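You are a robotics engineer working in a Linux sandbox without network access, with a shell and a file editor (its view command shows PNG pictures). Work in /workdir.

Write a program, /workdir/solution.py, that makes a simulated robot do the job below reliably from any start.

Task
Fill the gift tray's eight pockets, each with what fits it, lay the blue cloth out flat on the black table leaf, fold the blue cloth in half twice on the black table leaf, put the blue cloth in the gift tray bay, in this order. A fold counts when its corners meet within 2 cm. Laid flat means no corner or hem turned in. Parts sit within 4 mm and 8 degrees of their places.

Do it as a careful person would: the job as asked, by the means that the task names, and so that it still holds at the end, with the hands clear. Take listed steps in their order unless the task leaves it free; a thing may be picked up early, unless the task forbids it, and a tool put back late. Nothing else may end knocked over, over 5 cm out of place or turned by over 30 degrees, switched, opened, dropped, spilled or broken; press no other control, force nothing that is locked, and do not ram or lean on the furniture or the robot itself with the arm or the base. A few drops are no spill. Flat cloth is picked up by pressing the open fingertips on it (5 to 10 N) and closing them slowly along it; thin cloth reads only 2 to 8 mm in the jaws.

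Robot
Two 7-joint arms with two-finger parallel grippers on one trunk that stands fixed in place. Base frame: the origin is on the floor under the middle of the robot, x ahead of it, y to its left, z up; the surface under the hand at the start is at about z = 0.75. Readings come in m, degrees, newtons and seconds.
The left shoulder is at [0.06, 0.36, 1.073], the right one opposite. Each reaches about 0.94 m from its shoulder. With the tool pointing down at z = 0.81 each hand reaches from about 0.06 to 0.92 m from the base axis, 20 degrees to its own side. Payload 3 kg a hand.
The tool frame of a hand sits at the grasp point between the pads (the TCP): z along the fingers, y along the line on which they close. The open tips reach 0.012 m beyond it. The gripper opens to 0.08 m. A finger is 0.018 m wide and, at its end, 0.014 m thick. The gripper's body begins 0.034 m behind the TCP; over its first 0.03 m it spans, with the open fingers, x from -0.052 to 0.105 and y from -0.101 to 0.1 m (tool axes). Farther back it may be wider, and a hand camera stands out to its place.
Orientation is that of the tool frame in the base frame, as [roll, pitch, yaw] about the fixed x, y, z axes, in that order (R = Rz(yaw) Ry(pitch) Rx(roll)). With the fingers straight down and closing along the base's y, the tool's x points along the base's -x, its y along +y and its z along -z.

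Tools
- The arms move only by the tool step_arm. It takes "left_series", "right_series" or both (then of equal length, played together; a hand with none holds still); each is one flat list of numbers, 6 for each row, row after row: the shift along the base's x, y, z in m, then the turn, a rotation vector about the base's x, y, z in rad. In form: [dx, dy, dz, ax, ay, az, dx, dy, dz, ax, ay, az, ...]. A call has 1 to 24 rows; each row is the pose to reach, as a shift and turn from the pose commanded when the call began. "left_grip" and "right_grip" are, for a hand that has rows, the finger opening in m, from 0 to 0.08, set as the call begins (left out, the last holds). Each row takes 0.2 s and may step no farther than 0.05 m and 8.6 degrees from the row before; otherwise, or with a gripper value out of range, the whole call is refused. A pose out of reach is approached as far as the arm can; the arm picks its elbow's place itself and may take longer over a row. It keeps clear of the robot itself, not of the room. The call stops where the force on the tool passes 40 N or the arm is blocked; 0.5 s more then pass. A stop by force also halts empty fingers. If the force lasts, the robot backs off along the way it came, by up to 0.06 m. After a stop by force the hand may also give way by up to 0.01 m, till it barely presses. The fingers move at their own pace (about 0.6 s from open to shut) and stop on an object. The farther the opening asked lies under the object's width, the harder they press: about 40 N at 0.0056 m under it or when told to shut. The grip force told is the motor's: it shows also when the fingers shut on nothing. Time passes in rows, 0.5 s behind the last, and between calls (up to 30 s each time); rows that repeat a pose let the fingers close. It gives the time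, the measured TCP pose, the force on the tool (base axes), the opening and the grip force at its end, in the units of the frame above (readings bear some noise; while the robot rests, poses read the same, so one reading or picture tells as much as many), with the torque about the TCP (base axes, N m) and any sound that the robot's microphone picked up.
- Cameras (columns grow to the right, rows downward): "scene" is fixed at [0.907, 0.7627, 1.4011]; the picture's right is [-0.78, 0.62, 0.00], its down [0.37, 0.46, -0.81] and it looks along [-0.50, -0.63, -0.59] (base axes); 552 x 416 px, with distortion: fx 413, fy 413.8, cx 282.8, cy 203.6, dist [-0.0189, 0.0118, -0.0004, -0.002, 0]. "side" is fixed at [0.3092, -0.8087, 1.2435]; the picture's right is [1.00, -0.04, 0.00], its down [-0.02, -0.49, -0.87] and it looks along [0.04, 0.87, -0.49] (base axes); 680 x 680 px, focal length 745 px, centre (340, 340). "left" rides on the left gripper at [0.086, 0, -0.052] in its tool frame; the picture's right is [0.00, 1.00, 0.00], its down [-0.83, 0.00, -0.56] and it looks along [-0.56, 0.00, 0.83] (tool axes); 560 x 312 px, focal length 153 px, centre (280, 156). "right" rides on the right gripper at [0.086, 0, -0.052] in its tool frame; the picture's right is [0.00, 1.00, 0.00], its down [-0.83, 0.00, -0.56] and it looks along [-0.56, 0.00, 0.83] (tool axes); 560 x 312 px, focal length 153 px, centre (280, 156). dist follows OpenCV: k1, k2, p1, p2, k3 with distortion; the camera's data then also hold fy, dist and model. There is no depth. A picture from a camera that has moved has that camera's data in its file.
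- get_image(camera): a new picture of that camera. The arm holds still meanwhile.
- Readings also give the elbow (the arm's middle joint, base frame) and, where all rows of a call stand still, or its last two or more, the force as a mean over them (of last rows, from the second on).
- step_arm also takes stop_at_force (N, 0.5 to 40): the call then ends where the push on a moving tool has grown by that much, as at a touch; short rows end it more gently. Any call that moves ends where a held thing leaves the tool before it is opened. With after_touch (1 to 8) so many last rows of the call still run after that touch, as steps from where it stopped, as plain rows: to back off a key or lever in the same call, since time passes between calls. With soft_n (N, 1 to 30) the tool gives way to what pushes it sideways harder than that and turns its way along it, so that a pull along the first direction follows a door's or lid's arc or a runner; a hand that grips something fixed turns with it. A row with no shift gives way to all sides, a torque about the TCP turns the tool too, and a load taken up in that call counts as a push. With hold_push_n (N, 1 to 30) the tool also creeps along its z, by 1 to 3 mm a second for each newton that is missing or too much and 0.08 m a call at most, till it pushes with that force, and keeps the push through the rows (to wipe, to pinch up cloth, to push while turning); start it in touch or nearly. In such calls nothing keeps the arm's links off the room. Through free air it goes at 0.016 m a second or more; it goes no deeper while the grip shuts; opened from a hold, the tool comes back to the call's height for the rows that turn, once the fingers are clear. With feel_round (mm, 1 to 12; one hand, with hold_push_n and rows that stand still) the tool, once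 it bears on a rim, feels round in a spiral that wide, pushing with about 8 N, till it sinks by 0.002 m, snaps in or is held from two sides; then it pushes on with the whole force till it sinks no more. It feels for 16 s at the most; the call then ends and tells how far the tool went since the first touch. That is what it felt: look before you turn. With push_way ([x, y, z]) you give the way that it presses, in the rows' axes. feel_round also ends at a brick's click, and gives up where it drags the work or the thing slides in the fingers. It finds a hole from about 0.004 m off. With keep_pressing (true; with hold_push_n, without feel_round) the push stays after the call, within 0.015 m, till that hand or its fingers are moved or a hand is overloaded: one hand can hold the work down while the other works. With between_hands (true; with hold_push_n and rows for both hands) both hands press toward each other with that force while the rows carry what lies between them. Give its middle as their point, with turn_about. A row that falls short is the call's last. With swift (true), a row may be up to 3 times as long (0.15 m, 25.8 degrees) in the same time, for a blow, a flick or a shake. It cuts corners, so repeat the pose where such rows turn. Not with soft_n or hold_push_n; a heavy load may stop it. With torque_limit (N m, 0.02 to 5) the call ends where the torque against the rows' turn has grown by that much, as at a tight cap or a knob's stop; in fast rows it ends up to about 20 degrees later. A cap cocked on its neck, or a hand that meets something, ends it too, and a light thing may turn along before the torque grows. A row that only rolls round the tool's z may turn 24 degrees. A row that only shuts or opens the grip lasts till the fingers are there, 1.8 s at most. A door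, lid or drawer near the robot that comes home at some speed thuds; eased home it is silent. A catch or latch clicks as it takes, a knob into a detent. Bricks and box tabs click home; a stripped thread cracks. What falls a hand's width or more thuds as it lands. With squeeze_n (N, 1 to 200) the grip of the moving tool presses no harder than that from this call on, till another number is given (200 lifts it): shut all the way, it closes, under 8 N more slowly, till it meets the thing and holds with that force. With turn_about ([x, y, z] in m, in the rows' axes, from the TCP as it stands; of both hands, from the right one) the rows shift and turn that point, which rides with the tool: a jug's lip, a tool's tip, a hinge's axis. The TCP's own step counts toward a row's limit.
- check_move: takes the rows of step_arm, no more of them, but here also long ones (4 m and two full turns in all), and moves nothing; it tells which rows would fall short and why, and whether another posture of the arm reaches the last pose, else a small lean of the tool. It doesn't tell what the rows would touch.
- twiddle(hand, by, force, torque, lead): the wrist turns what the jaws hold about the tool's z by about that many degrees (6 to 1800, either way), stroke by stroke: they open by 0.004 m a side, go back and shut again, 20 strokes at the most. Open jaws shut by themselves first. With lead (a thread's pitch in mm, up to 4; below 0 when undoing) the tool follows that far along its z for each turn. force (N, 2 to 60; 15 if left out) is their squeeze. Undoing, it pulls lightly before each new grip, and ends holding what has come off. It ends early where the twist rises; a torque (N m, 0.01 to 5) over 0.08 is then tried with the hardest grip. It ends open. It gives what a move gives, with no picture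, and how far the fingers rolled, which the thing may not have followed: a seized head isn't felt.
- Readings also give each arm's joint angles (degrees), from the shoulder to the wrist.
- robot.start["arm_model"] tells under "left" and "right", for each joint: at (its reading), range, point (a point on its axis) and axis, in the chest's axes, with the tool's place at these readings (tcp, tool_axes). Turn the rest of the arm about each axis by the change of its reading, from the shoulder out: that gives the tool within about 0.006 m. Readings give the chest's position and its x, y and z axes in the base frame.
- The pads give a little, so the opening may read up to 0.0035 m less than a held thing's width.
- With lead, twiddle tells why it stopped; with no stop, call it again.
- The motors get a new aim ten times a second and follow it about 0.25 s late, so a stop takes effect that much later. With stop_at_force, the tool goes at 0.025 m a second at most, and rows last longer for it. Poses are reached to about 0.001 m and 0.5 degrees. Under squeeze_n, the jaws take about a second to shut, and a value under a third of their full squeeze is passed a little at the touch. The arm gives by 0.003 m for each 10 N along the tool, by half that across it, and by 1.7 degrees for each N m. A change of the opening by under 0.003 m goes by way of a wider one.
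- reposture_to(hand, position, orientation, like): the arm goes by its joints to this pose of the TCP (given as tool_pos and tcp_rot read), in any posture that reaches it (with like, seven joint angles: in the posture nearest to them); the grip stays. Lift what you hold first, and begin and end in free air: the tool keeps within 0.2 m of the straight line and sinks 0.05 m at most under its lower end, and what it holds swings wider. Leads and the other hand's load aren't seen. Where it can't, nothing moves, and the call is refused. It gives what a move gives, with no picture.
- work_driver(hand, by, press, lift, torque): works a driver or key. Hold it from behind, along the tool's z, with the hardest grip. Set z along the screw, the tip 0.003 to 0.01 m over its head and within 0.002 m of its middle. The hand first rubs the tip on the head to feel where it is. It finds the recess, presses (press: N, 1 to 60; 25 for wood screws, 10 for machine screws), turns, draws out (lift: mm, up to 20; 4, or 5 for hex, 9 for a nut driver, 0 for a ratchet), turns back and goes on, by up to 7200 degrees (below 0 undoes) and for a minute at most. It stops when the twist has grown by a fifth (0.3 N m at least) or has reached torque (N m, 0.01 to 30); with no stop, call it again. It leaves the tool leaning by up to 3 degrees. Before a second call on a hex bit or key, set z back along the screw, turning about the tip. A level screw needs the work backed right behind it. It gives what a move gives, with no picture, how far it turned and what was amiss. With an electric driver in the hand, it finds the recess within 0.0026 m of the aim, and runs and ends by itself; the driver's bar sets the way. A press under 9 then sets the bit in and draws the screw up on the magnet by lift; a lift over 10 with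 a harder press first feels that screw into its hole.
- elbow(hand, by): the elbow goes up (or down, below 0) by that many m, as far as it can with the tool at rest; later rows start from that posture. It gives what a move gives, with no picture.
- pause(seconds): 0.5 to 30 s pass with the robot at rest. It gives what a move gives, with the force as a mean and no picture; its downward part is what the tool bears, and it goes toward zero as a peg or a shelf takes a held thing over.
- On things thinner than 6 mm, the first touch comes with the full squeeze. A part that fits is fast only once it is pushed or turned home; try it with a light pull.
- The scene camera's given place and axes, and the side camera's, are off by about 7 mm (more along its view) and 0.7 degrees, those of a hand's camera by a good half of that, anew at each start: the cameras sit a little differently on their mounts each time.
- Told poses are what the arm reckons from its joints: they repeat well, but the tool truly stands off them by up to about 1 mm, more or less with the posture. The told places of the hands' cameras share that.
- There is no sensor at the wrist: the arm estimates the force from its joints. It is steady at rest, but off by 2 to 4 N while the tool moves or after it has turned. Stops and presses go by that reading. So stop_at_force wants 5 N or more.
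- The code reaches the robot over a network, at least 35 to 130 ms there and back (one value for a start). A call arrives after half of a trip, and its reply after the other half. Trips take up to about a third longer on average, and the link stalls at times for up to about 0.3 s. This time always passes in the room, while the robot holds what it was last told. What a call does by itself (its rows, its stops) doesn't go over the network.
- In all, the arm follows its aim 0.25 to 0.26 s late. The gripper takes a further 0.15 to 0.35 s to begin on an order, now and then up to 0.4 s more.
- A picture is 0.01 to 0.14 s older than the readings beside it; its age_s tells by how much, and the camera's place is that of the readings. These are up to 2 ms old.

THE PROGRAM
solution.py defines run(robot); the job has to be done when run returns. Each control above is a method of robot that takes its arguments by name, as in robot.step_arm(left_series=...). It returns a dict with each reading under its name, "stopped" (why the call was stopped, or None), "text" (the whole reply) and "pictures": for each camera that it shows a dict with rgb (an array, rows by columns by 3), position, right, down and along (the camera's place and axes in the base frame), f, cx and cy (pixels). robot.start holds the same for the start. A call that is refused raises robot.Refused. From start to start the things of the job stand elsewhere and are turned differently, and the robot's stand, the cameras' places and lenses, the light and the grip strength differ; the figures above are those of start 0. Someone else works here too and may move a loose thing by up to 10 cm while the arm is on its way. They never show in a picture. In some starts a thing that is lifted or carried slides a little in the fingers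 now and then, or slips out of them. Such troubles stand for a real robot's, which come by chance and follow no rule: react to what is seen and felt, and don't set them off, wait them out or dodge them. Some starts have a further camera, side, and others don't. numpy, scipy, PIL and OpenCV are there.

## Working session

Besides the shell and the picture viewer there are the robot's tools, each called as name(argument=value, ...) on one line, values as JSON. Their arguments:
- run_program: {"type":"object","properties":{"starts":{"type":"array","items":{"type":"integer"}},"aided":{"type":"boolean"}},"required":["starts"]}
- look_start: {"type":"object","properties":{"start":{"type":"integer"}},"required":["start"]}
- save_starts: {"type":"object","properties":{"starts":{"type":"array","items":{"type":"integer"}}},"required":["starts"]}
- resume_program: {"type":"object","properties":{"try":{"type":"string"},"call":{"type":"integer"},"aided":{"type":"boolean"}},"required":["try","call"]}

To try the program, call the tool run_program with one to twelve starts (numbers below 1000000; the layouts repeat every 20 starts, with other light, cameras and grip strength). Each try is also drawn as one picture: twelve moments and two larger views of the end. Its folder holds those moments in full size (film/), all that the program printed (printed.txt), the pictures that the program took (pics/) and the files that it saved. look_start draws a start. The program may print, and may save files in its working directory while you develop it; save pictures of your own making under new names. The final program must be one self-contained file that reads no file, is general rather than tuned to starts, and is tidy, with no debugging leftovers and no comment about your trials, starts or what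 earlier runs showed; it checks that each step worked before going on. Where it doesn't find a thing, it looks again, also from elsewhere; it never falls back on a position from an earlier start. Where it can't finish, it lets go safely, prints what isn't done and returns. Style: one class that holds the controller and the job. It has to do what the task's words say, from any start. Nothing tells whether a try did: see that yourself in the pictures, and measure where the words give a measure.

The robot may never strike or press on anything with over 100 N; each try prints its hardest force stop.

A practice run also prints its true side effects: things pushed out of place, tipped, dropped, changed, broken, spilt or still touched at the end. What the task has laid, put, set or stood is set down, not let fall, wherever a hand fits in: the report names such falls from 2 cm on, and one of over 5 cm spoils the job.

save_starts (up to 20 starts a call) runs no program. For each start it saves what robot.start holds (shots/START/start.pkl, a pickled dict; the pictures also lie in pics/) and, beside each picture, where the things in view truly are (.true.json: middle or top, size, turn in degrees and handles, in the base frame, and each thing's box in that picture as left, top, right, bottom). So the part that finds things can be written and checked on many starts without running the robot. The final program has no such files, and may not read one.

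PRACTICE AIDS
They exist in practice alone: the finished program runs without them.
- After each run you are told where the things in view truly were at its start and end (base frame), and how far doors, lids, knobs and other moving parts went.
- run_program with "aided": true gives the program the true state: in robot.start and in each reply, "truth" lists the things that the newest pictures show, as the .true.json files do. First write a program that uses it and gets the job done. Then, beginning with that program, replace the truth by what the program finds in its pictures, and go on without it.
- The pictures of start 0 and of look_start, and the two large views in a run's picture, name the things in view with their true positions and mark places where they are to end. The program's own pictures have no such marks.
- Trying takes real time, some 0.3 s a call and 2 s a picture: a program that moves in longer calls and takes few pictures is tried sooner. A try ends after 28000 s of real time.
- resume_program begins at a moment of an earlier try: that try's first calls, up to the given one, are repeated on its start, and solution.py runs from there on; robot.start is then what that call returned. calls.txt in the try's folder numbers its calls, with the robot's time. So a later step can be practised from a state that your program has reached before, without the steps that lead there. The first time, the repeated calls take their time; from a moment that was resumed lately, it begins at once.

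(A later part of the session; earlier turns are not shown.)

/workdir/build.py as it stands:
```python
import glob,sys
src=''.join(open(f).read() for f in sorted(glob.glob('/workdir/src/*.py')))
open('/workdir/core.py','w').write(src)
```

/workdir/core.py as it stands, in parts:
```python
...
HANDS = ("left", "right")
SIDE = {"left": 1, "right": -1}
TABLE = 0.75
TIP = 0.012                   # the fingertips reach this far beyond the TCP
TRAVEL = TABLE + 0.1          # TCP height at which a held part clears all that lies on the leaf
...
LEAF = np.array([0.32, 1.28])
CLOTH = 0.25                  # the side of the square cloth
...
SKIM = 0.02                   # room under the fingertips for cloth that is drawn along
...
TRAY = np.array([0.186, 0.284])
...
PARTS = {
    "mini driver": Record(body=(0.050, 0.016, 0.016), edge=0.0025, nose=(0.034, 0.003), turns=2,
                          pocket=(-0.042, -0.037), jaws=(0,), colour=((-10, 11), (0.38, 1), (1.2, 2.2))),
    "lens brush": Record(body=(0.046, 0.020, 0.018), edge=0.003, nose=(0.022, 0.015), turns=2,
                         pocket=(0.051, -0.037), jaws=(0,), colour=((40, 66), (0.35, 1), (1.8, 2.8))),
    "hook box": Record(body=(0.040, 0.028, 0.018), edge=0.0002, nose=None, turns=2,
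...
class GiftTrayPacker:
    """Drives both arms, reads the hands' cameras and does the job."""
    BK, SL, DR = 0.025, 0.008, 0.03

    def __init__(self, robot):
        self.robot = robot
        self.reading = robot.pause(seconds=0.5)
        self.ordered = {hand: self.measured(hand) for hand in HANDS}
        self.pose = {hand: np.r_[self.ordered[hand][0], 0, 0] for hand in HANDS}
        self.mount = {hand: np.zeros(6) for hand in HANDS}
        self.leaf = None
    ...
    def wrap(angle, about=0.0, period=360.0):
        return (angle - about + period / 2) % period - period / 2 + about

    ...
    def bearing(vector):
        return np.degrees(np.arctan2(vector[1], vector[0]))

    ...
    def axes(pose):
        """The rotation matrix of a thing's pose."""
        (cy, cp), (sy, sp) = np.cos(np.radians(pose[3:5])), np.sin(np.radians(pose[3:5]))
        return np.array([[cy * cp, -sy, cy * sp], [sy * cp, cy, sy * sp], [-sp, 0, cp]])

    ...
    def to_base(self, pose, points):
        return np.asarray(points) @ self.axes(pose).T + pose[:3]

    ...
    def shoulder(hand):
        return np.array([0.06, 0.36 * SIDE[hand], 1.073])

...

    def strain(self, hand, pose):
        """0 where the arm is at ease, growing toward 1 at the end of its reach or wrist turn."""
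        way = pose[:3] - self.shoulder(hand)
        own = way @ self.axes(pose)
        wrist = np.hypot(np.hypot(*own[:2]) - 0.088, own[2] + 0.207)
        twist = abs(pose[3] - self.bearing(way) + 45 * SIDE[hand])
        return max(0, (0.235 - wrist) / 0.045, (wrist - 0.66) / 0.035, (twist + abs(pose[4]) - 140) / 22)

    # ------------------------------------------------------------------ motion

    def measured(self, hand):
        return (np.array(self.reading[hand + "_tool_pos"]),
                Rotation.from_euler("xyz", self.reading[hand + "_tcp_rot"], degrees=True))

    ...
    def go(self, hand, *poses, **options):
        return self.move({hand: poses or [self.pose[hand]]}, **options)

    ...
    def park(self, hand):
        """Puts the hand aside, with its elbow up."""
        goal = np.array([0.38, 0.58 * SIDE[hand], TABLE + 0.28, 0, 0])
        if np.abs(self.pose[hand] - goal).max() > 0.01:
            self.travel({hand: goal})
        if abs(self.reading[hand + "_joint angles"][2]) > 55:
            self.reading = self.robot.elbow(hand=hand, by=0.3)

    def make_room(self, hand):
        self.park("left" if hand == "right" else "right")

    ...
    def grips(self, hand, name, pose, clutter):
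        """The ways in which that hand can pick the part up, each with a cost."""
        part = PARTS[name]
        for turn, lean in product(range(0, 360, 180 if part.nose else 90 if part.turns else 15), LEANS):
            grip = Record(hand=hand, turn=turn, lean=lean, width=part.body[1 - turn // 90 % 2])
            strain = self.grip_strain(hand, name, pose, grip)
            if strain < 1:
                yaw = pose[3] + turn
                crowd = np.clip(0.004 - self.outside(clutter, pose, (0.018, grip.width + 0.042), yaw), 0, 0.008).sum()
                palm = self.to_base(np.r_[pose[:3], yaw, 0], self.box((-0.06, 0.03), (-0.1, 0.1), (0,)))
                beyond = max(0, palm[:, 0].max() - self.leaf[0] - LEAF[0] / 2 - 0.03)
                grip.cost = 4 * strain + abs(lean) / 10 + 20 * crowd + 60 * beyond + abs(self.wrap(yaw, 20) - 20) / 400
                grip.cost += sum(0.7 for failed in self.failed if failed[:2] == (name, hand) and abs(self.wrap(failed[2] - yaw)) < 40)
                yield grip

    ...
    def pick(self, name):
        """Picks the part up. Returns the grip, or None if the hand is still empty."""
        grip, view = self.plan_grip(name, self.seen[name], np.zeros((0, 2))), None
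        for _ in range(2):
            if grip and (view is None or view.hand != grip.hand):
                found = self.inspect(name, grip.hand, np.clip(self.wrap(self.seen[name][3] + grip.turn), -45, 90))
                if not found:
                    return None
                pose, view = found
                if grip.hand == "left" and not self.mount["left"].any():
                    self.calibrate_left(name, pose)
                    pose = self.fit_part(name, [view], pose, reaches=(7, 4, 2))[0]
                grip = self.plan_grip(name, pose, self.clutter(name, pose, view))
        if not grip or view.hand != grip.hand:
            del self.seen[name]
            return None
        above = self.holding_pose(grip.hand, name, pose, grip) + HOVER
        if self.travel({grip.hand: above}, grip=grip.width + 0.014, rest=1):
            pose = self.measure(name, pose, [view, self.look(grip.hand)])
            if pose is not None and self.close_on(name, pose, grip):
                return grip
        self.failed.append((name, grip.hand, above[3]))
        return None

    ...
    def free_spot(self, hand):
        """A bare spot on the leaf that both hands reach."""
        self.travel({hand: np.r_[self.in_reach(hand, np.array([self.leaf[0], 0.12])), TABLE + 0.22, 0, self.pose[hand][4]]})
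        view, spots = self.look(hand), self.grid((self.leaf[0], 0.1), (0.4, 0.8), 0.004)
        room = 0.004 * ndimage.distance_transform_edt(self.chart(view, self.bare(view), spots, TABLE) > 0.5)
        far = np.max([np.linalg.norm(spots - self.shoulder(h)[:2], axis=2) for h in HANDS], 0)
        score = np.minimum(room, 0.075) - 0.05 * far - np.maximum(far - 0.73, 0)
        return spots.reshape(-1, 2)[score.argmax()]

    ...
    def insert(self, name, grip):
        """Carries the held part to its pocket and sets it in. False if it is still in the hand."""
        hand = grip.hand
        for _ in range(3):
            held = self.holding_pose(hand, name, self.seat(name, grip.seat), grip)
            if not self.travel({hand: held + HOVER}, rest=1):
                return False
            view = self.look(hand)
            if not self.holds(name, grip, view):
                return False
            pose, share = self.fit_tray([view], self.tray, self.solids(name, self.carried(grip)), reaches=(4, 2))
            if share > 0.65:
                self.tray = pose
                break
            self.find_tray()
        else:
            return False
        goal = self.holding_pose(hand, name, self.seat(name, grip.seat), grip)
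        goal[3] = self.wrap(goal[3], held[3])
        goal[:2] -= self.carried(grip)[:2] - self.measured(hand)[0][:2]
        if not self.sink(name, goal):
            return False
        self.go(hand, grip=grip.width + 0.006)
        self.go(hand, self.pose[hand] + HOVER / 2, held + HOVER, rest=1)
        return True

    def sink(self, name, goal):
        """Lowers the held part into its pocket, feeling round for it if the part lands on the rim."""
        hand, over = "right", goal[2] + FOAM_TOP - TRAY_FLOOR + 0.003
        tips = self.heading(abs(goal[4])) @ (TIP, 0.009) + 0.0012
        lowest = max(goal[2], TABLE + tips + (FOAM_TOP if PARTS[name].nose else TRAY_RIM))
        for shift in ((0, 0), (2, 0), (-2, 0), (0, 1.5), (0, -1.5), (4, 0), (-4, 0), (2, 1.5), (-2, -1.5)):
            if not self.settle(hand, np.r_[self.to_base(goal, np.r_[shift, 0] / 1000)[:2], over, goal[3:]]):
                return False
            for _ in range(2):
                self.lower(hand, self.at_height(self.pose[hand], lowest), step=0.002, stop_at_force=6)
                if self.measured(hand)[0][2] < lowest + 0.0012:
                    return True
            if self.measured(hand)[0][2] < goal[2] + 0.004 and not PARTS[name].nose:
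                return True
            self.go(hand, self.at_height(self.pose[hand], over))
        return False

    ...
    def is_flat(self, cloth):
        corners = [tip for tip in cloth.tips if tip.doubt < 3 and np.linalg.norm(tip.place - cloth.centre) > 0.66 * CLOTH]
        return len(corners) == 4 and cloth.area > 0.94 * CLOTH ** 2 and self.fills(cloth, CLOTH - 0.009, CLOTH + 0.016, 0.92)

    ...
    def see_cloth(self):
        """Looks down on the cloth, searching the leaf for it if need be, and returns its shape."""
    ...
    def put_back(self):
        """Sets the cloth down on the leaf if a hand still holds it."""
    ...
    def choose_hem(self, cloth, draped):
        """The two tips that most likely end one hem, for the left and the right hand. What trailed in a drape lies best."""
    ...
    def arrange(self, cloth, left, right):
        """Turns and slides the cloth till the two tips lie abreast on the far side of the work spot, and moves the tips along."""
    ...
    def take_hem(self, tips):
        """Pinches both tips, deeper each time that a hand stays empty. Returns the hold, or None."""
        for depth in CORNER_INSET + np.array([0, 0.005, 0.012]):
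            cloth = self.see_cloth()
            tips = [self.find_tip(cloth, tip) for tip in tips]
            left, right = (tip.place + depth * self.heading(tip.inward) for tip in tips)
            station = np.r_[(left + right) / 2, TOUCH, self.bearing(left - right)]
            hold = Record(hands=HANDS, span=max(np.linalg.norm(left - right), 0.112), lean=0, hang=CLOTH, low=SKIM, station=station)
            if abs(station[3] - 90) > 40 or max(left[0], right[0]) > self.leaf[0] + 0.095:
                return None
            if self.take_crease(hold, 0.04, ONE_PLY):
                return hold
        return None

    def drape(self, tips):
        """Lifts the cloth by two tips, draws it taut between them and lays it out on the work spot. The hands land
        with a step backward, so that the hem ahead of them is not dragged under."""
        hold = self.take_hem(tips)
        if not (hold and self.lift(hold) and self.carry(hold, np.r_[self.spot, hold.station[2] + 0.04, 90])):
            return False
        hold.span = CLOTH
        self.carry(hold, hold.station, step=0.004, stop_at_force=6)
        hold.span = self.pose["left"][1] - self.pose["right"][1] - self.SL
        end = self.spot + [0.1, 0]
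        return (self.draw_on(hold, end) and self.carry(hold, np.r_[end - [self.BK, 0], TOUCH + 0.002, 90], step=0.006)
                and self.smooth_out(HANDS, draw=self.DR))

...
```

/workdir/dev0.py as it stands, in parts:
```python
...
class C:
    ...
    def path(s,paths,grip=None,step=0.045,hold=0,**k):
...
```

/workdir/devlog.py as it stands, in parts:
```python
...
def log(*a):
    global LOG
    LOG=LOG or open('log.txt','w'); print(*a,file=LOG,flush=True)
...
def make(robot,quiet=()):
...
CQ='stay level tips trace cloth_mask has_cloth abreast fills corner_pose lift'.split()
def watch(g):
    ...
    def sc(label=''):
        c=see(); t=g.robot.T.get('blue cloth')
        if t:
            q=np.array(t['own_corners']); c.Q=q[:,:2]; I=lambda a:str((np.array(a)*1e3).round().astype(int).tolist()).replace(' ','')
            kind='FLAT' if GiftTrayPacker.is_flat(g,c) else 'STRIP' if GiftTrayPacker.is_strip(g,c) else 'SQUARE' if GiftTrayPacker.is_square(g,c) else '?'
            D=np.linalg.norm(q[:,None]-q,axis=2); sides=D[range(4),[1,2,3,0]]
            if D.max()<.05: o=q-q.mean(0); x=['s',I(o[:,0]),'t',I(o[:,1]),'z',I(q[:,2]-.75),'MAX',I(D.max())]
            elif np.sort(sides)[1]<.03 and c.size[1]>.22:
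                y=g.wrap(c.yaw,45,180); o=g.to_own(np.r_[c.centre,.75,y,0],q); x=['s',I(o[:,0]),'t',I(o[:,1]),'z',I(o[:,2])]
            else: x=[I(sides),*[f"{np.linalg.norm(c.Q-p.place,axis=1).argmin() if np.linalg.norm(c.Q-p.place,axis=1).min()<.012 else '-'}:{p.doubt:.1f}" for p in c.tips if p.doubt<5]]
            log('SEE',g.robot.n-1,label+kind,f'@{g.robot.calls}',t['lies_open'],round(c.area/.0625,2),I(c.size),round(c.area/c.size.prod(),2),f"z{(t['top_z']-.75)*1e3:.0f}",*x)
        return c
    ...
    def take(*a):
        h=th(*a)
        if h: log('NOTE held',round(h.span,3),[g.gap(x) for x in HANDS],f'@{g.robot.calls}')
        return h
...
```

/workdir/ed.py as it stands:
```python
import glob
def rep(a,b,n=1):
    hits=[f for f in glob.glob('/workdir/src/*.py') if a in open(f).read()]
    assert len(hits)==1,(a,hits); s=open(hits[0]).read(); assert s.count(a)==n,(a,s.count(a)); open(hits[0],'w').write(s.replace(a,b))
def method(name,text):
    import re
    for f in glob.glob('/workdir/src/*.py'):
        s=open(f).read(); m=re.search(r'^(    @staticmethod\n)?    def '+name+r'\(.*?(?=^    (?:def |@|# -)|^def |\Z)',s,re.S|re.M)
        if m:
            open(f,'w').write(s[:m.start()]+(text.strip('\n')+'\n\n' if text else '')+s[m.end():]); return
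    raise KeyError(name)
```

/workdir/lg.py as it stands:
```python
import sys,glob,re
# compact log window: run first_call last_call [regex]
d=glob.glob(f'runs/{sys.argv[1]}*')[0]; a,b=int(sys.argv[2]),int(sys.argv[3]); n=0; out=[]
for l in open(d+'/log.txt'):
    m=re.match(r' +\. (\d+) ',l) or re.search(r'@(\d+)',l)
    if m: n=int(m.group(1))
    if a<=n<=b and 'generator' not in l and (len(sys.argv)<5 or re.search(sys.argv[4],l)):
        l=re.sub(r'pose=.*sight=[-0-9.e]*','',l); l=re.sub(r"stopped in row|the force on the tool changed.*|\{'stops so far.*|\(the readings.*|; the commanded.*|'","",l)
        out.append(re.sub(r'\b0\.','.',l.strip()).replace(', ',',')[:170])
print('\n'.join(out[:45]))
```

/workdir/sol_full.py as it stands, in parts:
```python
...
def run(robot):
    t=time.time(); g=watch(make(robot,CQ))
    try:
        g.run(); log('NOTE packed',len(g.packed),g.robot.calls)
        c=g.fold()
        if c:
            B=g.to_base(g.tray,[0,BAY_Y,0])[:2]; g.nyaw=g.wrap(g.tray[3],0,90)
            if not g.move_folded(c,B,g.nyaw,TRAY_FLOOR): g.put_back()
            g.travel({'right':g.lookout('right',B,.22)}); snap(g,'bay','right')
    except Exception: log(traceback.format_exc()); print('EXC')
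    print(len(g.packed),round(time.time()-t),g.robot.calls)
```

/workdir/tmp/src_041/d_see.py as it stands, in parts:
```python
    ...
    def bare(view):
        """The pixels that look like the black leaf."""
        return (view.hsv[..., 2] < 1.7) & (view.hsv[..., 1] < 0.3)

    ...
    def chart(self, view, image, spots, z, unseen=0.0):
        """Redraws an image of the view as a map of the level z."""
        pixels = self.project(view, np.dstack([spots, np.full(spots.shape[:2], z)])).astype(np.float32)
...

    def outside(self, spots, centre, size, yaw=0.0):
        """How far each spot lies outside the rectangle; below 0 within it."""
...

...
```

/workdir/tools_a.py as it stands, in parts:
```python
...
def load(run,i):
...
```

```bash
cd /workdir && python3 lg.py 041_start46 161 187 'plan_grip.*arr|right_grip: *0.045|right_grip.: 0.045' | cut -c1-130 | head -20; python3 - <<'EOF'
import pickle,glob,json,numpy as np
for s in range(20):
    fs=glob.glob(f'shots/{s}/pics/*scene.true.json')
    if not fs: continue
    T=json.load(open(fs[0])); T=T if isinstance(T,list) else T.get('things',T)
    o=[(t['name'][:5],np.round(t['centre'][:2],2).tolist(),round(float(np.hypot(t['centre'][0]-.06,t['centre'][1]-.36)),2)) for t in T if 'centre' in t and np.hypot(t['centre'][0]-.06,t['centre'][1]-.36)<.27]
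    c=[np.round(t['centre'][:2],2).tolist() for t in T if t['name']=='blue cloth']
    print(s,c,o)
EOF
```

```text
. 161 234.7 r [.2919,.3335,.8501] F[.8,.2,.4] g0.0449 {right_grip: .045}
plan_grip (pad pot,[.2777,.3358,.75,.0,.0],arr(191,2)) -> {hand=right,turn=60,lean=0,width=.031,cost=.1,seat=300} @163
. 164 240.6 r [.2848,.3373,.8511] F[1.4,-1.2,1.7] g0.0449 {right_grip: .045}
plan_grip (pad pot,[.2775,.3364,.75,.0,.0],arr(224,2)) -> {hand=right,turn=105,lean=0,width=.031,cost=.2125,seat=255} @166
. 167 243.7 r [.2813,.3394,.8514] F[1.9,-1.6,1.6] g0.0449 {right_grip: .045}
plan_grip (pad pot,[.2773,.3356,.75,.0,.0],arr(410,2)) -> {hand=right,turn=255,lean=0,width=.031,cost=.3125,seat=105} @169
. 170 254.8 r [.3003,.3133,.8517] F[3.3,-1.3,1.8] g0.0449 {right_grip: .045}
. 171 255.5 r [.3004,.3132,.8516] F[3.5,-1.1,2.1] g0.0449 {right_grip: .045}
. 172 256.3 r [.3004,.3132,.8515] F[3.4,-1.1,2.2] g0.0449 {right_grip: .045}
plan_grip (pad pot,[.2769,.3365,.75,.0,.0],arr(269,2)) -> {hand=right,turn=150,lean=0,width=.031,cost=.325,seat=210} @174
. 175 259.3 r [.3003,.3132,.8515] F[3.2,-1.9,2.0] g0.0449 {right_grip: .045}
plan_grip (pad pot,[.2775,.3354,.75,.0,.0],arr(408,2)) -> {hand=right,turn=195,lean=0,width=.031,cost=.4375,seat=165} @178
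. 179 271.9 r [.2969,.3164,.8501] F[4.0,-1.1,.5] g0.0449 {right_grip: .045}
. 180 272.7 r [.297,.3163,.8502] F[3.5,-1.2,1.6] g0.0449 {right_grip: .045}
plan_grip (pad pot,[.2775,.3359,.75,.0,.0],arr(417,2)) -> {hand=right,turn=15,lean=0,width=.031,cost=.7125,seat=345} @182
. 183 279.4 r [.2904,.3346,.8512] F[.7,-1.4,.3] g0.0449 {right_grip: .045}
plan_grip (pad pot,[.2776,.336,.75,.0,.0],arr(176,2)) -> {hand=right,turn=60,lean=0,width=.031,cost=.8,seat=300} @185
. 186 285.5 r [.2848,.3372,.8516] F[1.3,.2,-.2] g0.0449 {right_grip: .045}
0 [[0.39, 0.05]] []
1 [[0.56, 0.01]] []
2 [[0.48, -0.06]] []
3 [[0.57, -0.02]] []
4 [[0.45, 0.01]] []
5 [[0.46, 0.02]] []
6 [[0.45, 0.03]] [('pad p', [0.28, 0.33], 0.22)]
7 [[0.39, -0.04]] [('clean', [0.28, 0.31], 0.22)]
8 [[0.49, -0.05]] []
9 [[0.47, -0.1]] []
10 [[0.44, 0.02]] []
11 [[0.57, -0.16]] []
12 [[0.5, -0.06]] []
13 [[0.47, -0.06]] [('pad p', [0.32, 0.34], 0.26)]
14 [[0.38, -0.05]] []
15 [[0.39, 0.02]] [('lens ', [0.3, 0.28], 0.26)]
16 [[0.55, 0.01]] []
17 [[0.3, -0.01]] []
18 [[0.48, -0.08]] []
19 [[0.56, -0.08]] []
```

```bash
cd /workdir && cat > tmp/e1.py <<'EOF'
import sys; sys.path.insert(0,'/workdir')
from ed import *
method('strain','''
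    def strain(self, hand, pose):
        """0 where the arm is at ease, growing toward 1 at the end of its reach or wrist turn, or beside the other arm."""
        way = pose[:3] - self.shoulder(hand)
        own = way @ self.axes(pose)
        wrist = np.hypot(np.hypot(*own[:2]) - 0.088, own[2] + 0.207)
        twist = abs(pose[3] - self.bearing(way) + 45 * SIDE[hand])
        room = np.linalg.norm((self.to_base(pose, (0, 0, 0.207)) - self.shoulder(OTHER[hand]))[:2])
        return max(0, (0.235 - wrist) / 0.045, (wrist - 0.66) / 0.035, (twist + abs(pose[4]) - 140) / 22, (0.27 - room) / 0.04)
''')
rep('SIDE = {"left": 1, "right": -1}\n','SIDE = {"left": 1, "right": -1}\nOTHER = {"left": "right", "right": "left"}\n')
rep('self.park("left" if hand == "right" else "right")','self.park(OTHER[hand])')
rep("grip.cost += sum(0.7 for failed in self.failed if failed[:2] == (name, hand) and abs(self.wrap(failed[2] - yaw)) < 40)",
"""grip.cost += sum(0.2 + 0.6 * (abs(self.wrap(failed[2] - yaw)) < 40) + 0.3 * (failed[3] == lean)
                                 for failed in self.failed if failed[:2] == (name, hand))""")
rep("self.failed.append((name, grip.hand, above[3]))","self.failed.append((name, grip.hand, *above[3:]))")
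rep("        room = 0.004 * ndimage.distance_transform_edt(self.chart(view, self.bare(view), spots, TABLE) > 0.5)\n",
"""        bare = (self.chart(view, self.bare(view), spots, TABLE) > 0.5) & (self.outside(spots, self.leaf, LEAF) < -0.01)
        room = 0.004 * ndimage.distance_transform_edt(bare & (self.outside(spots, self.tray, TRAY, self.tray[3]) > 0))
""")
rep("""            if self.measured(hand)[0][2] < goal[2] + 0.004 and not PARTS[name].nose:""","""            if self.measured(hand)[0][2] < goal[2] + (0.0025 if PARTS[name].nose else 0.004):""")
rep("self.go(hand, grip=grip.width + 0.006)","self.go(hand, grip=grip.width + 0.0035)")
rep("hang=CLOTH, low=SKIM,","hang=CLOTH, low=self.LOW,")
rep("BK, SL, DR = 0.025, 0.008, 0.03","LOW, BK, SL, DR = 0.012, 0.0, 0.008, 0.02")
rep("end = self.spot + [0.1, 0]","end = self.spot + [0.085, 0]")
EOF
python3 tmp/e1.py && python3 build.py && grep -n "def outside" -A6 src/d_see.py && cat > solution.py <<'EOF'
import sys; sys.path.insert(0,'/workdir')
from exp import *
def run(robot):
    t=time.time(); g=watch(make(robot,CQ))
    try:
        g.run(); log('NOTE packed',len(g.packed),g.robot.calls,round(time.time()-t))
        V=[(.012,0,.008,.02),(.02,.008,.008,.02),(.01,.006,.02,.02)]; k=g.robot.calls
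        for i in range(7):
            c=g.see_cloth(); g.LOW,g.BK,g.SL,g.DR=V[(i+k)%3]; log('NOTE var','ABC'[(i+k)%3])
            p=g.choose_hem(c,i>0 and not g.is_flat(c)); g.arrange(c,*p)
            g.quiet_see=True
            if not g.drape(p): g.put_back()
            g.quiet_see=False
        g.see_cloth()
    except Exception: log(traceback.format_exc()); print('EXC')
    print(len(g.packed),round(time.time()-t),g.robot.calls)
EOF
python3 - <<'EOF'
s=open('/workdir/devlog.py').read()
s=s.replace("log('SEE',g.robot.n-1","log('see' if getattr(g,'quiet_see',0) else 'SEE',g.robot.n-1")
s=s.replace("        h=th(*a)\n","        g.quiet_see=True; h=th(*a); g.quiet_see=False\n")
open('/workdir/devlog.py','w').write(s)
EOF
```

```text
64:    def outside(self, spots, centre, size, yaw=0.0):
65-        """How far each spot lies outside the rectangle; below 0 within it."""
66-        own = (spots - centre[:2]) @ np.c_[self.heading(yaw), self.heading(yaw + 90)]
67-        return (np.abs(own) - np.asarray(size[:2]) / 2).max(-1)
68-
69-    @staticmethod
70-    def contrast(chart, within, around):
```

run_program(starts=[27,66,57,44,49,31], aided=true)

```text
start 27: the program ran to its end; ended at 1022 s after 534 calls; force stops 0; side effects: none; picture: runs/045_start27/film.png
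truly, at the start (base frame, m): gift tray middle [0.396, -0.46, 0.758], turned 0.0 degrees; cleaner bottle middle [0.279, 0.31, 0.763], turned -82.0 degrees; mini driver middle [0.49, 0.146, 0.758], turned -140.0 degrees; lens brush middle [0.364, 0.406, 0.759], turned 168.0 degrees; gel pot middle [0.357, 0.099, 0.761], turned 161.0 degrees; pad pot middle [0.53, 0.032, 0.76], turned 158.0 degrees; screw vial middle [0.484, 0.35, 0.763], turned -56.0 degrees; hook box middle [0.388, 0.319, 0.759], turned 113.0 degrees; wax cube middle [0.525, -0.125, 0.761], turned 102.0 degrees; blue cloth middle [0.386, -0.037, 0.766], its own corners [[0.347, 0.053, 0.751], [0.342, -0.053, 0.752], [0.362, -0.149, 0.751], [0.442, 0.002, 0.751]], 33% lying open; black table leaf top [0.418, -0.05, 0.75], turned -90.0 degrees; gift tray bay top [0.396, -0.401, 0.753], turned 0.0 degrees; box near end wall middle [0.646, 0.116, 0.806], turned to 3.0 degrees (shut 0.0, open 90.0); box near end wall middle [0.645, 0.114, 0.803], turned to 0.0 degrees (shut 0.0, open 90.0); corner tab middle [0.641, 0.069, 0.807], turned to 5.0 degrees (shut 0.0, open 90.0); corner tab middle [0.654, 0.162, 0.805], turned to 0.0 degrees (shut 0.0, open 90.0)
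truly, at the end (base frame, m): gift tray middle [0.396, -0.461, 0.758], turned 0.0 degrees; cleaner bottle middle [0.279, 0.31, 0.763], turned -82.0 degrees; mini driver middle [0.354, -0.498, 0.762], turned -1.0 degrees; lens brush middle [0.447, -0.498, 0.763], turned 0.0 degrees; gel pot middle [0.457, -0.54, 0.765], turned -122.0 degrees; pad pot middle [0.42, -0.577, 0.764], turned 143.0 degrees; screw vial middle [0.505, 0.339, 0.761], turned -93.0 degrees; hook box middle [0.332, -0.577, 0.763], turned 0.0 degrees; wax cube middle [0.377, -0.576, 0.766], turned 178.0 degrees; blue cloth middle [0.427, 0.021, 0.753], its own corners [[0.566, 0.108, 0.757], [0.378, 0.129, 0.751], [0.282, -0.045, 0.751], [0.506, -0.119, 0.751]], 81% lying open; black table leaf top [0.418, -0.05, 0.75], turned -90.0 degrees; gift tray bay top [0.396, -0.402, 0.753], turned 0.0 degrees; corner tab middle [0.641, 0.069, 0.807], turned to 5.0 degrees (shut 0.0, open 90.0); corner tab middle [0.641, 0.067, 0.804], turned to 0.0 degrees (shut 0.0, open 90.0); box near end wall middle [0.646, 0.116, 0.806], turned to 3.0 degrees (shut 0.0, open 90.0); box near end wall middle [0.645, 0.114, 0.803], turned to 0.0 degrees (shut 0.0, open 90.0)
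truly, parts that move: box near end wall turns from 0 (shut) to 90 (open) degrees: 3 at the start, 3 to 3 on the way, 3 at the end; box near end wall turns from 0 (shut) to 90 (open) degrees: 0 at the start, 0 to 0 on the way, 0 at the end; corner tab turns from 0 (shut) to 90 (open) degrees: 5 at the start, 0 to 5 on the way, 5 at the end; lid ear turns from 0 (shut) to 90 (open) degrees: 90 at the start, 90 to 90 on the way, 90 at the end; tuck flap turns from 0 (shut) to 105 (open) degrees: 90 at the start, 90 to 90 on the way, 90 at the end; lid ear turns from 0 (shut) to 90 (open) degrees: 0 at the start, 0 to 0 on the way, 0 at the end; posting box lid turns from 90 (shut) to 0 (open) degrees: 0 at the start, 0 to 0 on the way, 0 at the end; lid ear turns from 0 (shut) to 90 (open) degrees: 90 at the start, 0 to 90 on the way, 90 at the end
6 1213 534

start 66: the program ran to its end; ended at 799 s after 436 calls; force stops 4, the hardest at 40 N; side effects: none; picture: runs/045_start66/film.png
truly, at the start (base frame, m): gift tray middle [0.389, -0.338, 0.758], turned 3.0 degrees; cleaner bottle middle [0.33, 0.39, 0.763], turned -174.0 degrees; mini driver middle [0.341, 0.51, 0.758], turned 68.0 degrees; lens brush middle [0.563, 0.141, 0.759], turned -96.0 degrees; gel pot middle [0.496, 0.373, 0.761], turned 3.0 degrees; pad pot middle [0.279, 0.334, 0.76], turned -123.0 degrees; screw vial middle [0.574, 0.288, 0.763], turned -46.0 degrees; hook box middle [0.338, 0.236, 0.759], turned -13.0 degrees; wax cube middle [0.295, -0.015, 0.761], turned 41.0 degrees; blue cloth middle [0.452, 0.026, 0.766], its own corners [[0.393, 0.118, 0.751], [0.427, 0.004, 0.752], [0.448, -0.039, 0.774], [0.494, 0.109, 0.751]], 31% lying open; black table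 leaf top [0.418, 0.05, 0.75], turned -90.0 degrees; gift tray bay top [0.386, -0.279, 0.753], turned 3.0 degrees; box near end wall middle [0.646, 0.216, 0.806], turned to 3.0 degrees (shut 0.0, open 90.0); left temple arm middle [0.65, -0.109, 0.779], turned to -0.0 degrees (shut 85.0, open 0.0); box near end wall middle [0.645, 0.214, 0.803], turned to 0.0 degrees (shut 0.0, open 90.0); corner tab middle [0.654, 0.262, 0.805], turned to 0.0 degrees (shut 0.0, open 90.0)
truly, at the end (base frame, m): gift tray middle [0.387, -0.339, 0.758], turned 3.0 degrees; cleaner bottle middle [0.353, -0.415, 0.767], turned 3.0 degrees; mini driver middle [0.346, -0.378, 0.762], turned 3.0 degrees; lens brush middle [0.439, -0.373, 0.763], turned 3.0 degrees; gel pot middle [0.451, -0.414, 0.765], turned 83.0 degrees; pad pot middle [0.415, -0.452, 0.764], turned -120.0 degrees; screw vial middle [0.46, -0.456, 0.767], turned -57.0 degrees; hook box middle [0.328, -0.458, 0.763], turned 3.0 degrees; wax cube middle [0.373, -0.455, 0.765], turned 3.0 degrees; blue cloth middle [0.445, 0.06, 0.757], its own corners [[0.479, -0.109, 0.762], [0.507, 0.089, 0.751], [0.354, 0.135, 0.751], [0.35, 0.039, 0.752]], 37% lying open; black table leaf top [0.418, 0.05, 0.75], turned -90.0 degrees; gift tray bay top [0.384, -0.28, 0.753], turned 3.0 degrees; corner tab middle [0.641, 0.169, 0.806], turned to 0.0 degrees (shut 0.0, open 90.0); box near end wall middle [0.646, 0.216, 0.806], turned to 3.0 degrees (shut 0.0, open 90.0); box near end wall middle [0.645, 0.213, 0.803], turned to 0.0 degrees (shut 0.0, open 90.0); left temple arm middle [0.65, -0.109, 0.779], turned to -0.0 degrees (shut 85.0, open 0.0)
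truly, parts that move: box near end wall turns from 0 (shut) to 90 (open) degrees: 3 at the start, 3 to 3 on the way, 3 at the end; left temple arm turns from 85 (shut) to 0 (open) degrees: -0 at the start, -0 to -0 on the way, -0 at the end; box near end wall turns from 0 (shut) to 90 (open) degrees: 0 at the start, 0 to 0 on the way, 0 at the end; corner tab turns from 0 (shut) to 90 (open) degrees: 0 at the start, 0 to 90 on the way, 0 at the end; lid ear turns from 0 (shut) to 90 (open) degrees: 0 at the start, 0 to 0 on the way, 0 at the end; lid ear turns from 0 (shut) to 90 (open) degrees: 0 at the start, 0 to 0 on the way, 0 at the end; box near end wall turns from 0 (shut) to 90 (open) degrees: 3 at the start, 0 to 90 on the way, 0 at the end; lid ear turns from 0 (shut) to 90 (open) degrees: 0 at the start, 0 to 90 on the way, 90 at the end
8 1137 436

start 57: the program ran to its end; ended at 882 s after 467 calls; force stops 0; side effects: none; picture: runs/045_start57/film.png
truly, at the start (base frame, m): gift tray middle [0.315, -0.347, 0.758], turned -2.0 degrees; cleaner bottle middle [0.384, 0.43, 0.763], turned -15.0 degrees; mini driver middle [0.413, 0.093, 0.758], turned -10.0 degrees; lens brush middle [0.33, 0.247, 0.759], turned -148.0 degrees; gel pot middle [0.296, 0.146, 0.761], turned 88.0 degrees; pad pot middle [0.376, 0.339, 0.76], turned 3.0 degrees; screw vial middle [0.504, 0.357, 0.763], turned -138.0 degrees; hook box middle [0.487, 0.153, 0.759], turned -53.0 degrees; wax cube middle [0.428, 0.215, 0.761], turned -14.0 degrees; blue cloth middle [0.299, -0.014, 0.766], its own corners [[0.261, 0.079, 0.751], [0.285, -0.023, 0.75], [0.318, -0.125, 0.751], [0.365, 0.06, 0.752]], 35% lying open; black table leaf top [0.368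, 0.0, 0.75], turned -90.0 degrees; gift tray bay top [0.318, -0.288, 0.753], turned -2.0 degrees; lid ear middle [0.612, 0.257, 0.804], turned to 0.0 degrees (shut 0.0, open 90.0); lid ear middle [0.611, 0.254, 0.802], turned to 0.0 degrees (shut 0.0, open 90.0); corner tab middle [0.604, 0.212, 0.805], turned to 0.0 degrees (shut 0.0, open 90.0); corner tab middle [0.603, 0.21, 0.803], turned to 0.0 degrees (shut 0.0, open 90.0)
truly, at the end (base frame, m): gift tray middle [0.314, -0.352, 0.758], turned -1.0 degrees; cleaner bottle middle [0.277, -0.425, 0.767], turned -1.0 degrees; mini driver middle [0.271, -0.387, 0.762], turned 178.0 degrees; lens brush middle [0.365, -0.39, 0.763], turned -1.0 degrees; gel pot middle [0.374, -0.433, 0.765], turned 162.0 degrees; pad pot middle [0.336, -0.469, 0.764], turned 121.0 degrees; screw vial middle [0.379, -0.475, 0.767], turned -157.0 degrees; hook box middle [0.247, -0.465, 0.763], turned 178.0 degrees; wax cube middle [0.294, -0.467, 0.765], turned -1.0 degrees; blue cloth middle [0.358, 0.007, 0.753], its own corners [[0.233, -0.109, 0.751], [0.469, -0.106, 0.751], [0.486, 0.112, 0.757], [0.249, 0.127, 0.751]], 88% lying open; black table leaf top [0.368, 0.0, 0.75], turned -90.0 degrees; gift tray bay top [0.316, -0.293, 0.753], turned -1.0 degrees; corner tab middle [0.591, 0.119, 0.807], turned to 5.0 degrees (shut 0.0, open 90.0); corner tab middle [0.591, 0.117, 0.804], turned to 0.0 degrees (shut 0.0, open 90.0); box near end wall middle [0.596, 0.166, 0.806], turned to 3.0 degrees (shut 0.0, open 90.0); torn plastic bag middle [0.515, 0.534, 0.752], its own corners [[0.471, 0.433, 0.752], [0.563, 0.433, 0.751], [0.563, 0.643, 0.753], [0.471, 0.643, 0.753]], 100% lying open
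truly, parts that move: lid ear turns from 0 (shut) to 90 (open) degrees: 0 at the start, 0 to 0 on the way, 0 at the end; lid ear turns from 0 (shut) to 90 (open) degrees: 0 at the start, 0 to 0 on the way, 0 at the end; corner tab turns from 0 (shut) to 90 (open) degrees: 0 at the start, 0 to 5 on the way, 5 at the end; corner tab turns from 0 (shut) to 90 (open) degrees: 0 at the start, 0 to 0 on the way, 0 at the end; tuck flap turns from 0 (shut) to 105 (open) degrees: 90 at the start, 90 to 90 on the way, 90 at the end; lid ear turns from 0 (shut) to 90 (open) degrees: 90 at the start, 90 to 90 on the way, 90 at the end; corner tab turns from 0 (shut) to 90 (open) degrees: 0 at the start, 0 to 90 on the way, 90 at the end; left temple arm turns from 85 (shut) to 0 (open) degrees: -0 at the start, -0 to -0 on the way, -0 at the end
8 1232 467

start 44: the program ran to its end; ended at 1217 s after 640 calls; force stops 0; side effects: none; picture: runs/045_start44/film.png
truly, at the start (base frame, m): gift tray middle [0.431, -0.321, 0.758], turned 2.0 degrees; cleaner bottle middle [0.399, 0.472, 0.763], turned 42.0 degrees; mini driver middle [0.379, 0.371, 0.758], turned -107.0 degrees; lens brush middle [0.381, 0.275, 0.759], turned -5.0 degrees; gel pot middle [0.418, 0.161, 0.761], turned -15.0 degrees; pad pot middle [0.572, 0.244, 0.76], turned 84.0 degrees; screw vial middle [0.562, 0.06, 0.763], turned -175.0 degrees; hook box middle [0.64, 0.258, 0.759], turned 76.0 degrees; wax cube middle [0.519, 0.473, 0.761], turned -125.0 degrees; blue cloth middle [0.447, 0.013, 0.765], its own corners [[0.418, 0.115, 0.751], [0.424, -0.003, 0.752], [0.398, -0.062, 0.752], [0.484, 0.005, 0.751]], 30% lying open; black table leaf top [0.468, 0.05, 0.75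], turned -90.0 degrees; gift tray bay top [0.428, -0.262, 0.753], turned 2.0 degrees; box near end wall middle [0.696, 0.216, 0.806], turned to 3.0 degrees (shut 0.0, open 90.0); box near end wall middle [0.695, 0.214, 0.803], turned to 0.0 degrees (shut 0.0, open 90.0); corner tab middle [0.691, 0.169, 0.807], turned to 5.0 degrees (shut 0.0, open 90.0); corner tab middle [0.704, 0.262, 0.805], turned to 0.0 degrees (shut 0.0, open 90.0)
truly, at the end (base frame, m): gift tray middle [0.43, -0.324, 0.758], turned 3.0 degrees; cleaner bottle middle [0.397, -0.401, 0.767], turned 2.0 degrees; mini driver middle [0.389, -0.363, 0.762], turned 3.0 degrees; lens brush middle [0.482, -0.359, 0.763], turned 2.0 degrees; gel pot middle [0.495, -0.401, 0.765], turned 48.0 degrees; pad pot middle [0.605, 0.143, 0.765], turned 110.0 degrees; screw vial middle [0.504, -0.442, 0.767], turned 174.0 degrees; hook box middle [0.371, -0.443, 0.763], turned 2.0 degrees; wax cube middle [0.417, -0.44, 0.765], turned -177.0 degrees; blue cloth middle [0.454, 0.003, 0.753], its own corners [[0.573, 0.116, 0.752], [0.342, 0.126, 0.751], [0.329, -0.115, 0.751], [0.573, -0.11, 0.751]], 90% lying open; black table leaf top [0.468, 0.05, 0.75], turned -90.0 degrees; gift tray bay top [0.427, -0.265, 0.753], turned 3.0 degrees; left temple arm middle [0.7, -0.109, 0.779], turned to -0.0 degrees (shut 85.0, open 0.0); corner tab middle [0.691, 0.169, 0.807], turned to 5.0 degrees (shut 0.0, open 90.0); corner tab middle [0.691, 0.167, 0.804], turned to 0.0 degrees (shut 0.0, open 90.0); box near end wall middle [0.696, 0.216, 0.806], turned to 3.0 degrees (shut 0.0, open 90.0)
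truly, parts that move: box near end wall turns from 0 (shut) to 90 (open) degrees: 3 at the start, 3 to 3 on the way, 3 at the end; box near end wall turns from 0 (shut) to 90 (open) degrees: 0 at the start, 0 to 0 on the way, 0 at the end; corner tab turns from 0 (shut) to 90 (open) degrees: 5 at the start, 0 to 5 on the way, 5 at the end; corner tab turns from 0 (shut) to 90 (open) degrees: 0 at the start, 0 to 90 on the way, 0 at the end; lid ear turns from 0 (shut) to 90 (open) degrees: 0 at the start, 0 to 90 on the way, 90 at the end; box near end wall turns from 0 (shut) to 90 (open) degrees: 3 at the start, 0 to 90 on the way, 3 at the end; left temple arm turns from 85 (shut) to 0 (open) degrees: -0 at the start, -0 to -0 on the way, -0 at the end; corner tab turns from 0 (shut) to 90 (open) degrees: 0 at the start, 0 to 0 on the way, 0 at the end
6 1520 640

start 49: the program ran to its end; ended at 901 s after 461 calls; force stops 0; side effects: none; picture: runs/045_start49/film.png
truly, at the start (base frame, m): gift tray middle [0.436, -0.423, 0.758], turned -3.0 degrees; cleaner bottle middle [0.479, 0.351, 0.763], turned -85.0 degrees; mini driver middle [0.505, 0.148, 0.758], turned -69.0 degrees; lens brush middle [0.592, 0.221, 0.759], turned 118.0 degrees; gel pot middle [0.367, 0.185, 0.761], turned -79.0 degrees; pad pot middle [0.565, 0.146, 0.76], turned 17.0 degrees; screw vial middle [0.437, 0.116, 0.763], turned 13.0 degrees; hook box middle [0.492, 0.016, 0.759], turned -179.0 degrees; wax cube middle [0.565, 0.051, 0.761], turned 136.0 degrees; blue cloth middle [0.468, -0.099, 0.767], its own corners [[0.469, -0.002, 0.751], [0.446, -0.102, 0.751], [0.422, -0.148, 0.751], [0.508, -0.093, 0.75]], 25% lying open; black table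 leaf top [0.468, -0.05, 0.75], turned -90.0 degrees; gift tray bay top [0.439, -0.364, 0.753], turned -3.0 degrees; corner tab middle [0.691, 0.069, 0.807], turned to 5.0 degrees (shut 0.0, open 90.0); box near end wall middle [0.696, 0.116, 0.806], turned to 3.0 degrees (shut 0.0, open 90.0); box near end wall middle [0.695, 0.114, 0.803], turned to 0.0 degrees (shut 0.0, open 90.0); corner tab middle [0.691, 0.067, 0.804], turned to 0.0 degrees (shut 0.0, open 90.0)
truly, at the end (base frame, m): gift tray middle [0.435, -0.423, 0.758], turned -3.0 degrees; cleaner bottle middle [0.395, -0.496, 0.767], turned -3.0 degrees; mini driver middle [0.392, -0.458, 0.762], turned -4.0 degrees; lens brush middle [0.483, -0.463, 0.763], turned -3.0 degrees; gel pot middle [0.491, -0.505, 0.765], turned -7.0 degrees; pad pot middle [0.451, -0.539, 0.764], turned 10.0 degrees; screw vial middle [0.496, -0.548, 0.767], turned -6.0 degrees; hook box middle [0.364, -0.534, 0.763], turned 177.0 degrees; wax cube middle [0.41, -0.538, 0.765], turned 88.0 degrees; blue cloth middle [0.458, -0.006, 0.753], its own corners [[0.338, -0.084, 0.751], [0.574, -0.076, 0.751], [0.571, 0.103, 0.751], [0.347, 0.111, 0.759]], 80% lying open; black table leaf top [0.468, -0.05, 0.75], turned -90.0 degrees; gift tray bay top [0.439, -0.364, 0.753], turned -3.0 degrees; corner tab middle [0.691, 0.069, 0.807], turned to 5.0 degrees (shut 0.0, open 90.0); corner tab middle [0.691, 0.067, 0.804], turned to 0.0 degrees (shut 0.0, open 90.0); box near end wall middle [0.696, 0.116, 0.806], turned to 3.0 degrees (shut 0.0, open 90.0); box near end wall middle [0.695, 0.114, 0.803], turned to 0.0 degrees (shut 0.0, open 90.0)
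truly, parts that move: corner tab turns from 0 (shut) to 90 (open) degrees: 5 at the start, 0 to 5 on the way, 5 at the end; box near end wall turns from 0 (shut) to 90 (open) degrees: 3 at the start, 3 to 3 on the way, 3 at the end; box near end wall turns from 0 (shut) to 90 (open) degrees: 0 at the start, 0 to 0 on the way, 0 at the end; corner tab turns from 0 (shut) to 90 (open) degrees: 0 at the start, 0 to 0 on the way, 0 at the end; lid ear turns from 0 (shut) to 90 (open) degrees: 90 at the start, 90 to 90 on the way, 90 at the end; tuck flap turns from 0 (shut) to 105 (open) degrees: 90 at the start, 90 to 90 on the way, 90 at the end; lid ear turns from 0 (shut) to 90 (open) degrees: 0 at the start, 0 to 0 on the way, 0 at the end; corner tab turns from 0 (shut) to 90 (open) degrees: 0 at the start, 0 to 90 on the way, 5 at the end
8 1234 461

start 31: the program ran to its end; ended at 1007 s after 507 calls; force stops 0; side effects: none; picture: runs/045_start31/film.png
truly, at the start (base frame, m): gift tray middle [0.606, -0.419, 0.758], turned -2.0 degrees; cleaner bottle middle [0.555, 0.26, 0.763], turned -167.0 degrees; mini driver middle [0.72, 0.048, 0.758], turned -176.0 degrees; lens brush middle [0.665, 0.146, 0.759], turned 83.0 degrees; gel pot middle [0.687, 0.375, 0.761], turned -127.0 degrees; pad pot middle [0.784, 0.169, 0.76], turned -86.0 degrees; screw vial middle [0.501, 0.151, 0.763], turned -45.0 degrees; hook box middle [0.533, 0.076, 0.759], turned -179.0 degrees; wax cube middle [0.677, -0.021, 0.761], turned 78.0 degrees; blue cloth middle [0.574, -0.157, 0.763], its own corners [[0.546, -0.065, 0.751], [0.563, -0.169, 0.75], [0.554, -0.266, 0.751], [0.651, -0.079, 0.751]], 35% lying open; black table leaf top [0.618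, -0.1, 0.75], turned -90.0 degrees; gift tray bay top [0.607, -0.36, 0.753], turned -2.0 degrees; lid ear middle [0.862, 0.156, 0.804], turned to 0.0 degrees (shut 0.0, open 90.0); corner tab middle [0.854, 0.112, 0.805], turned to 0.0 degrees (shut 0.0, open 90.0); lid ear middle [0.861, 0.154, 0.802], turned to 0.0 degrees (shut 0.0, open 90.0); box near end wall middle [0.846, 0.066, 0.806], turned to 3.0 degrees (shut 0.0, open 90.0)
truly, at the end (base frame, m): gift tray middle [0.605, -0.42, 0.758], turned -1.0 degrees; cleaner bottle middle [0.567, -0.493, 0.767], turned -1.0 degrees; mini driver middle [0.562, -0.456, 0.762], turned -1.0 degrees; lens brush middle [0.656, -0.458, 0.763], turned -1.0 degrees; gel pot middle [0.665, -0.499, 0.765], turned -54.0 degrees; pad pot middle [0.626, -0.535, 0.764], turned -96.0 degrees; screw vial middle [0.669, -0.542, 0.767], turned -63.0 degrees; hook box middle [0.539, -0.535, 0.763], turned 178.0 degrees; wax cube middle [0.584, -0.535, 0.765], turned 89.0 degrees; blue cloth middle [0.61, 0.004, 0.752], its own corners [[0.488, -0.108, 0.751], [0.731, -0.113, 0.751], [0.734, 0.081, 0.751], [0.491, 0.081, 0.751]], 88% lying open; black table leaf top [0.618, -0.1, 0.75], turned -90.0 degrees; gift tray bay top [0.607, -0.361, 0.753], turned -1.0 degrees; corner tab middle [0.841, 0.019, 0.807], turned to 5.0 degrees (shut 0.0, open 90.0); corner tab middle [0.841, 0.016, 0.804], turned to 0.0 degrees (shut 0.0, open 90.0); box near end wall middle [0.846, 0.066, 0.806], turned to 3.0 degrees (shut 0.0, open 90.0); box near end wall middle [0.845, 0.063, 0.803], turned to 0.0 degrees (shut 0.0, open 90.0)
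truly, parts that move: lid ear turns from 0 (shut) to 90 (open) degrees: 0 at the start, 0 to 0 on the way, 0 at the end; corner tab turns from 0 (shut) to 90 (open) degrees: 0 at the start, 0 to 90 on the way, 0 at the end; lid ear turns from 0 (shut) to 90 (open) degrees: 0 at the start, 0 to 0 on the way, 0 at the end; box near end wall turns from 0 (shut) to 90 (open) degrees: 3 at the start, 0 to 90 on the way, 0 at the end; lid ear turns from 0 (shut) to 90 (open) degrees: 90 at the start, 0 to 90 on the way, 0 at the end; left temple arm turns from 85 (shut) to 0 (open) degrees: -0 at the start, -0 to -0 on the way, -0 at the end; box near end wall turns from 0 (shut) to 90 (open) degrees: 3 at the start, 3 to 3 on the way, 3 at the end; corner tab turns from 0 (shut) to 90 (open) degrees: 5 at the start, 0 to 5 on the way, 5 at the end
8 1286 507
```

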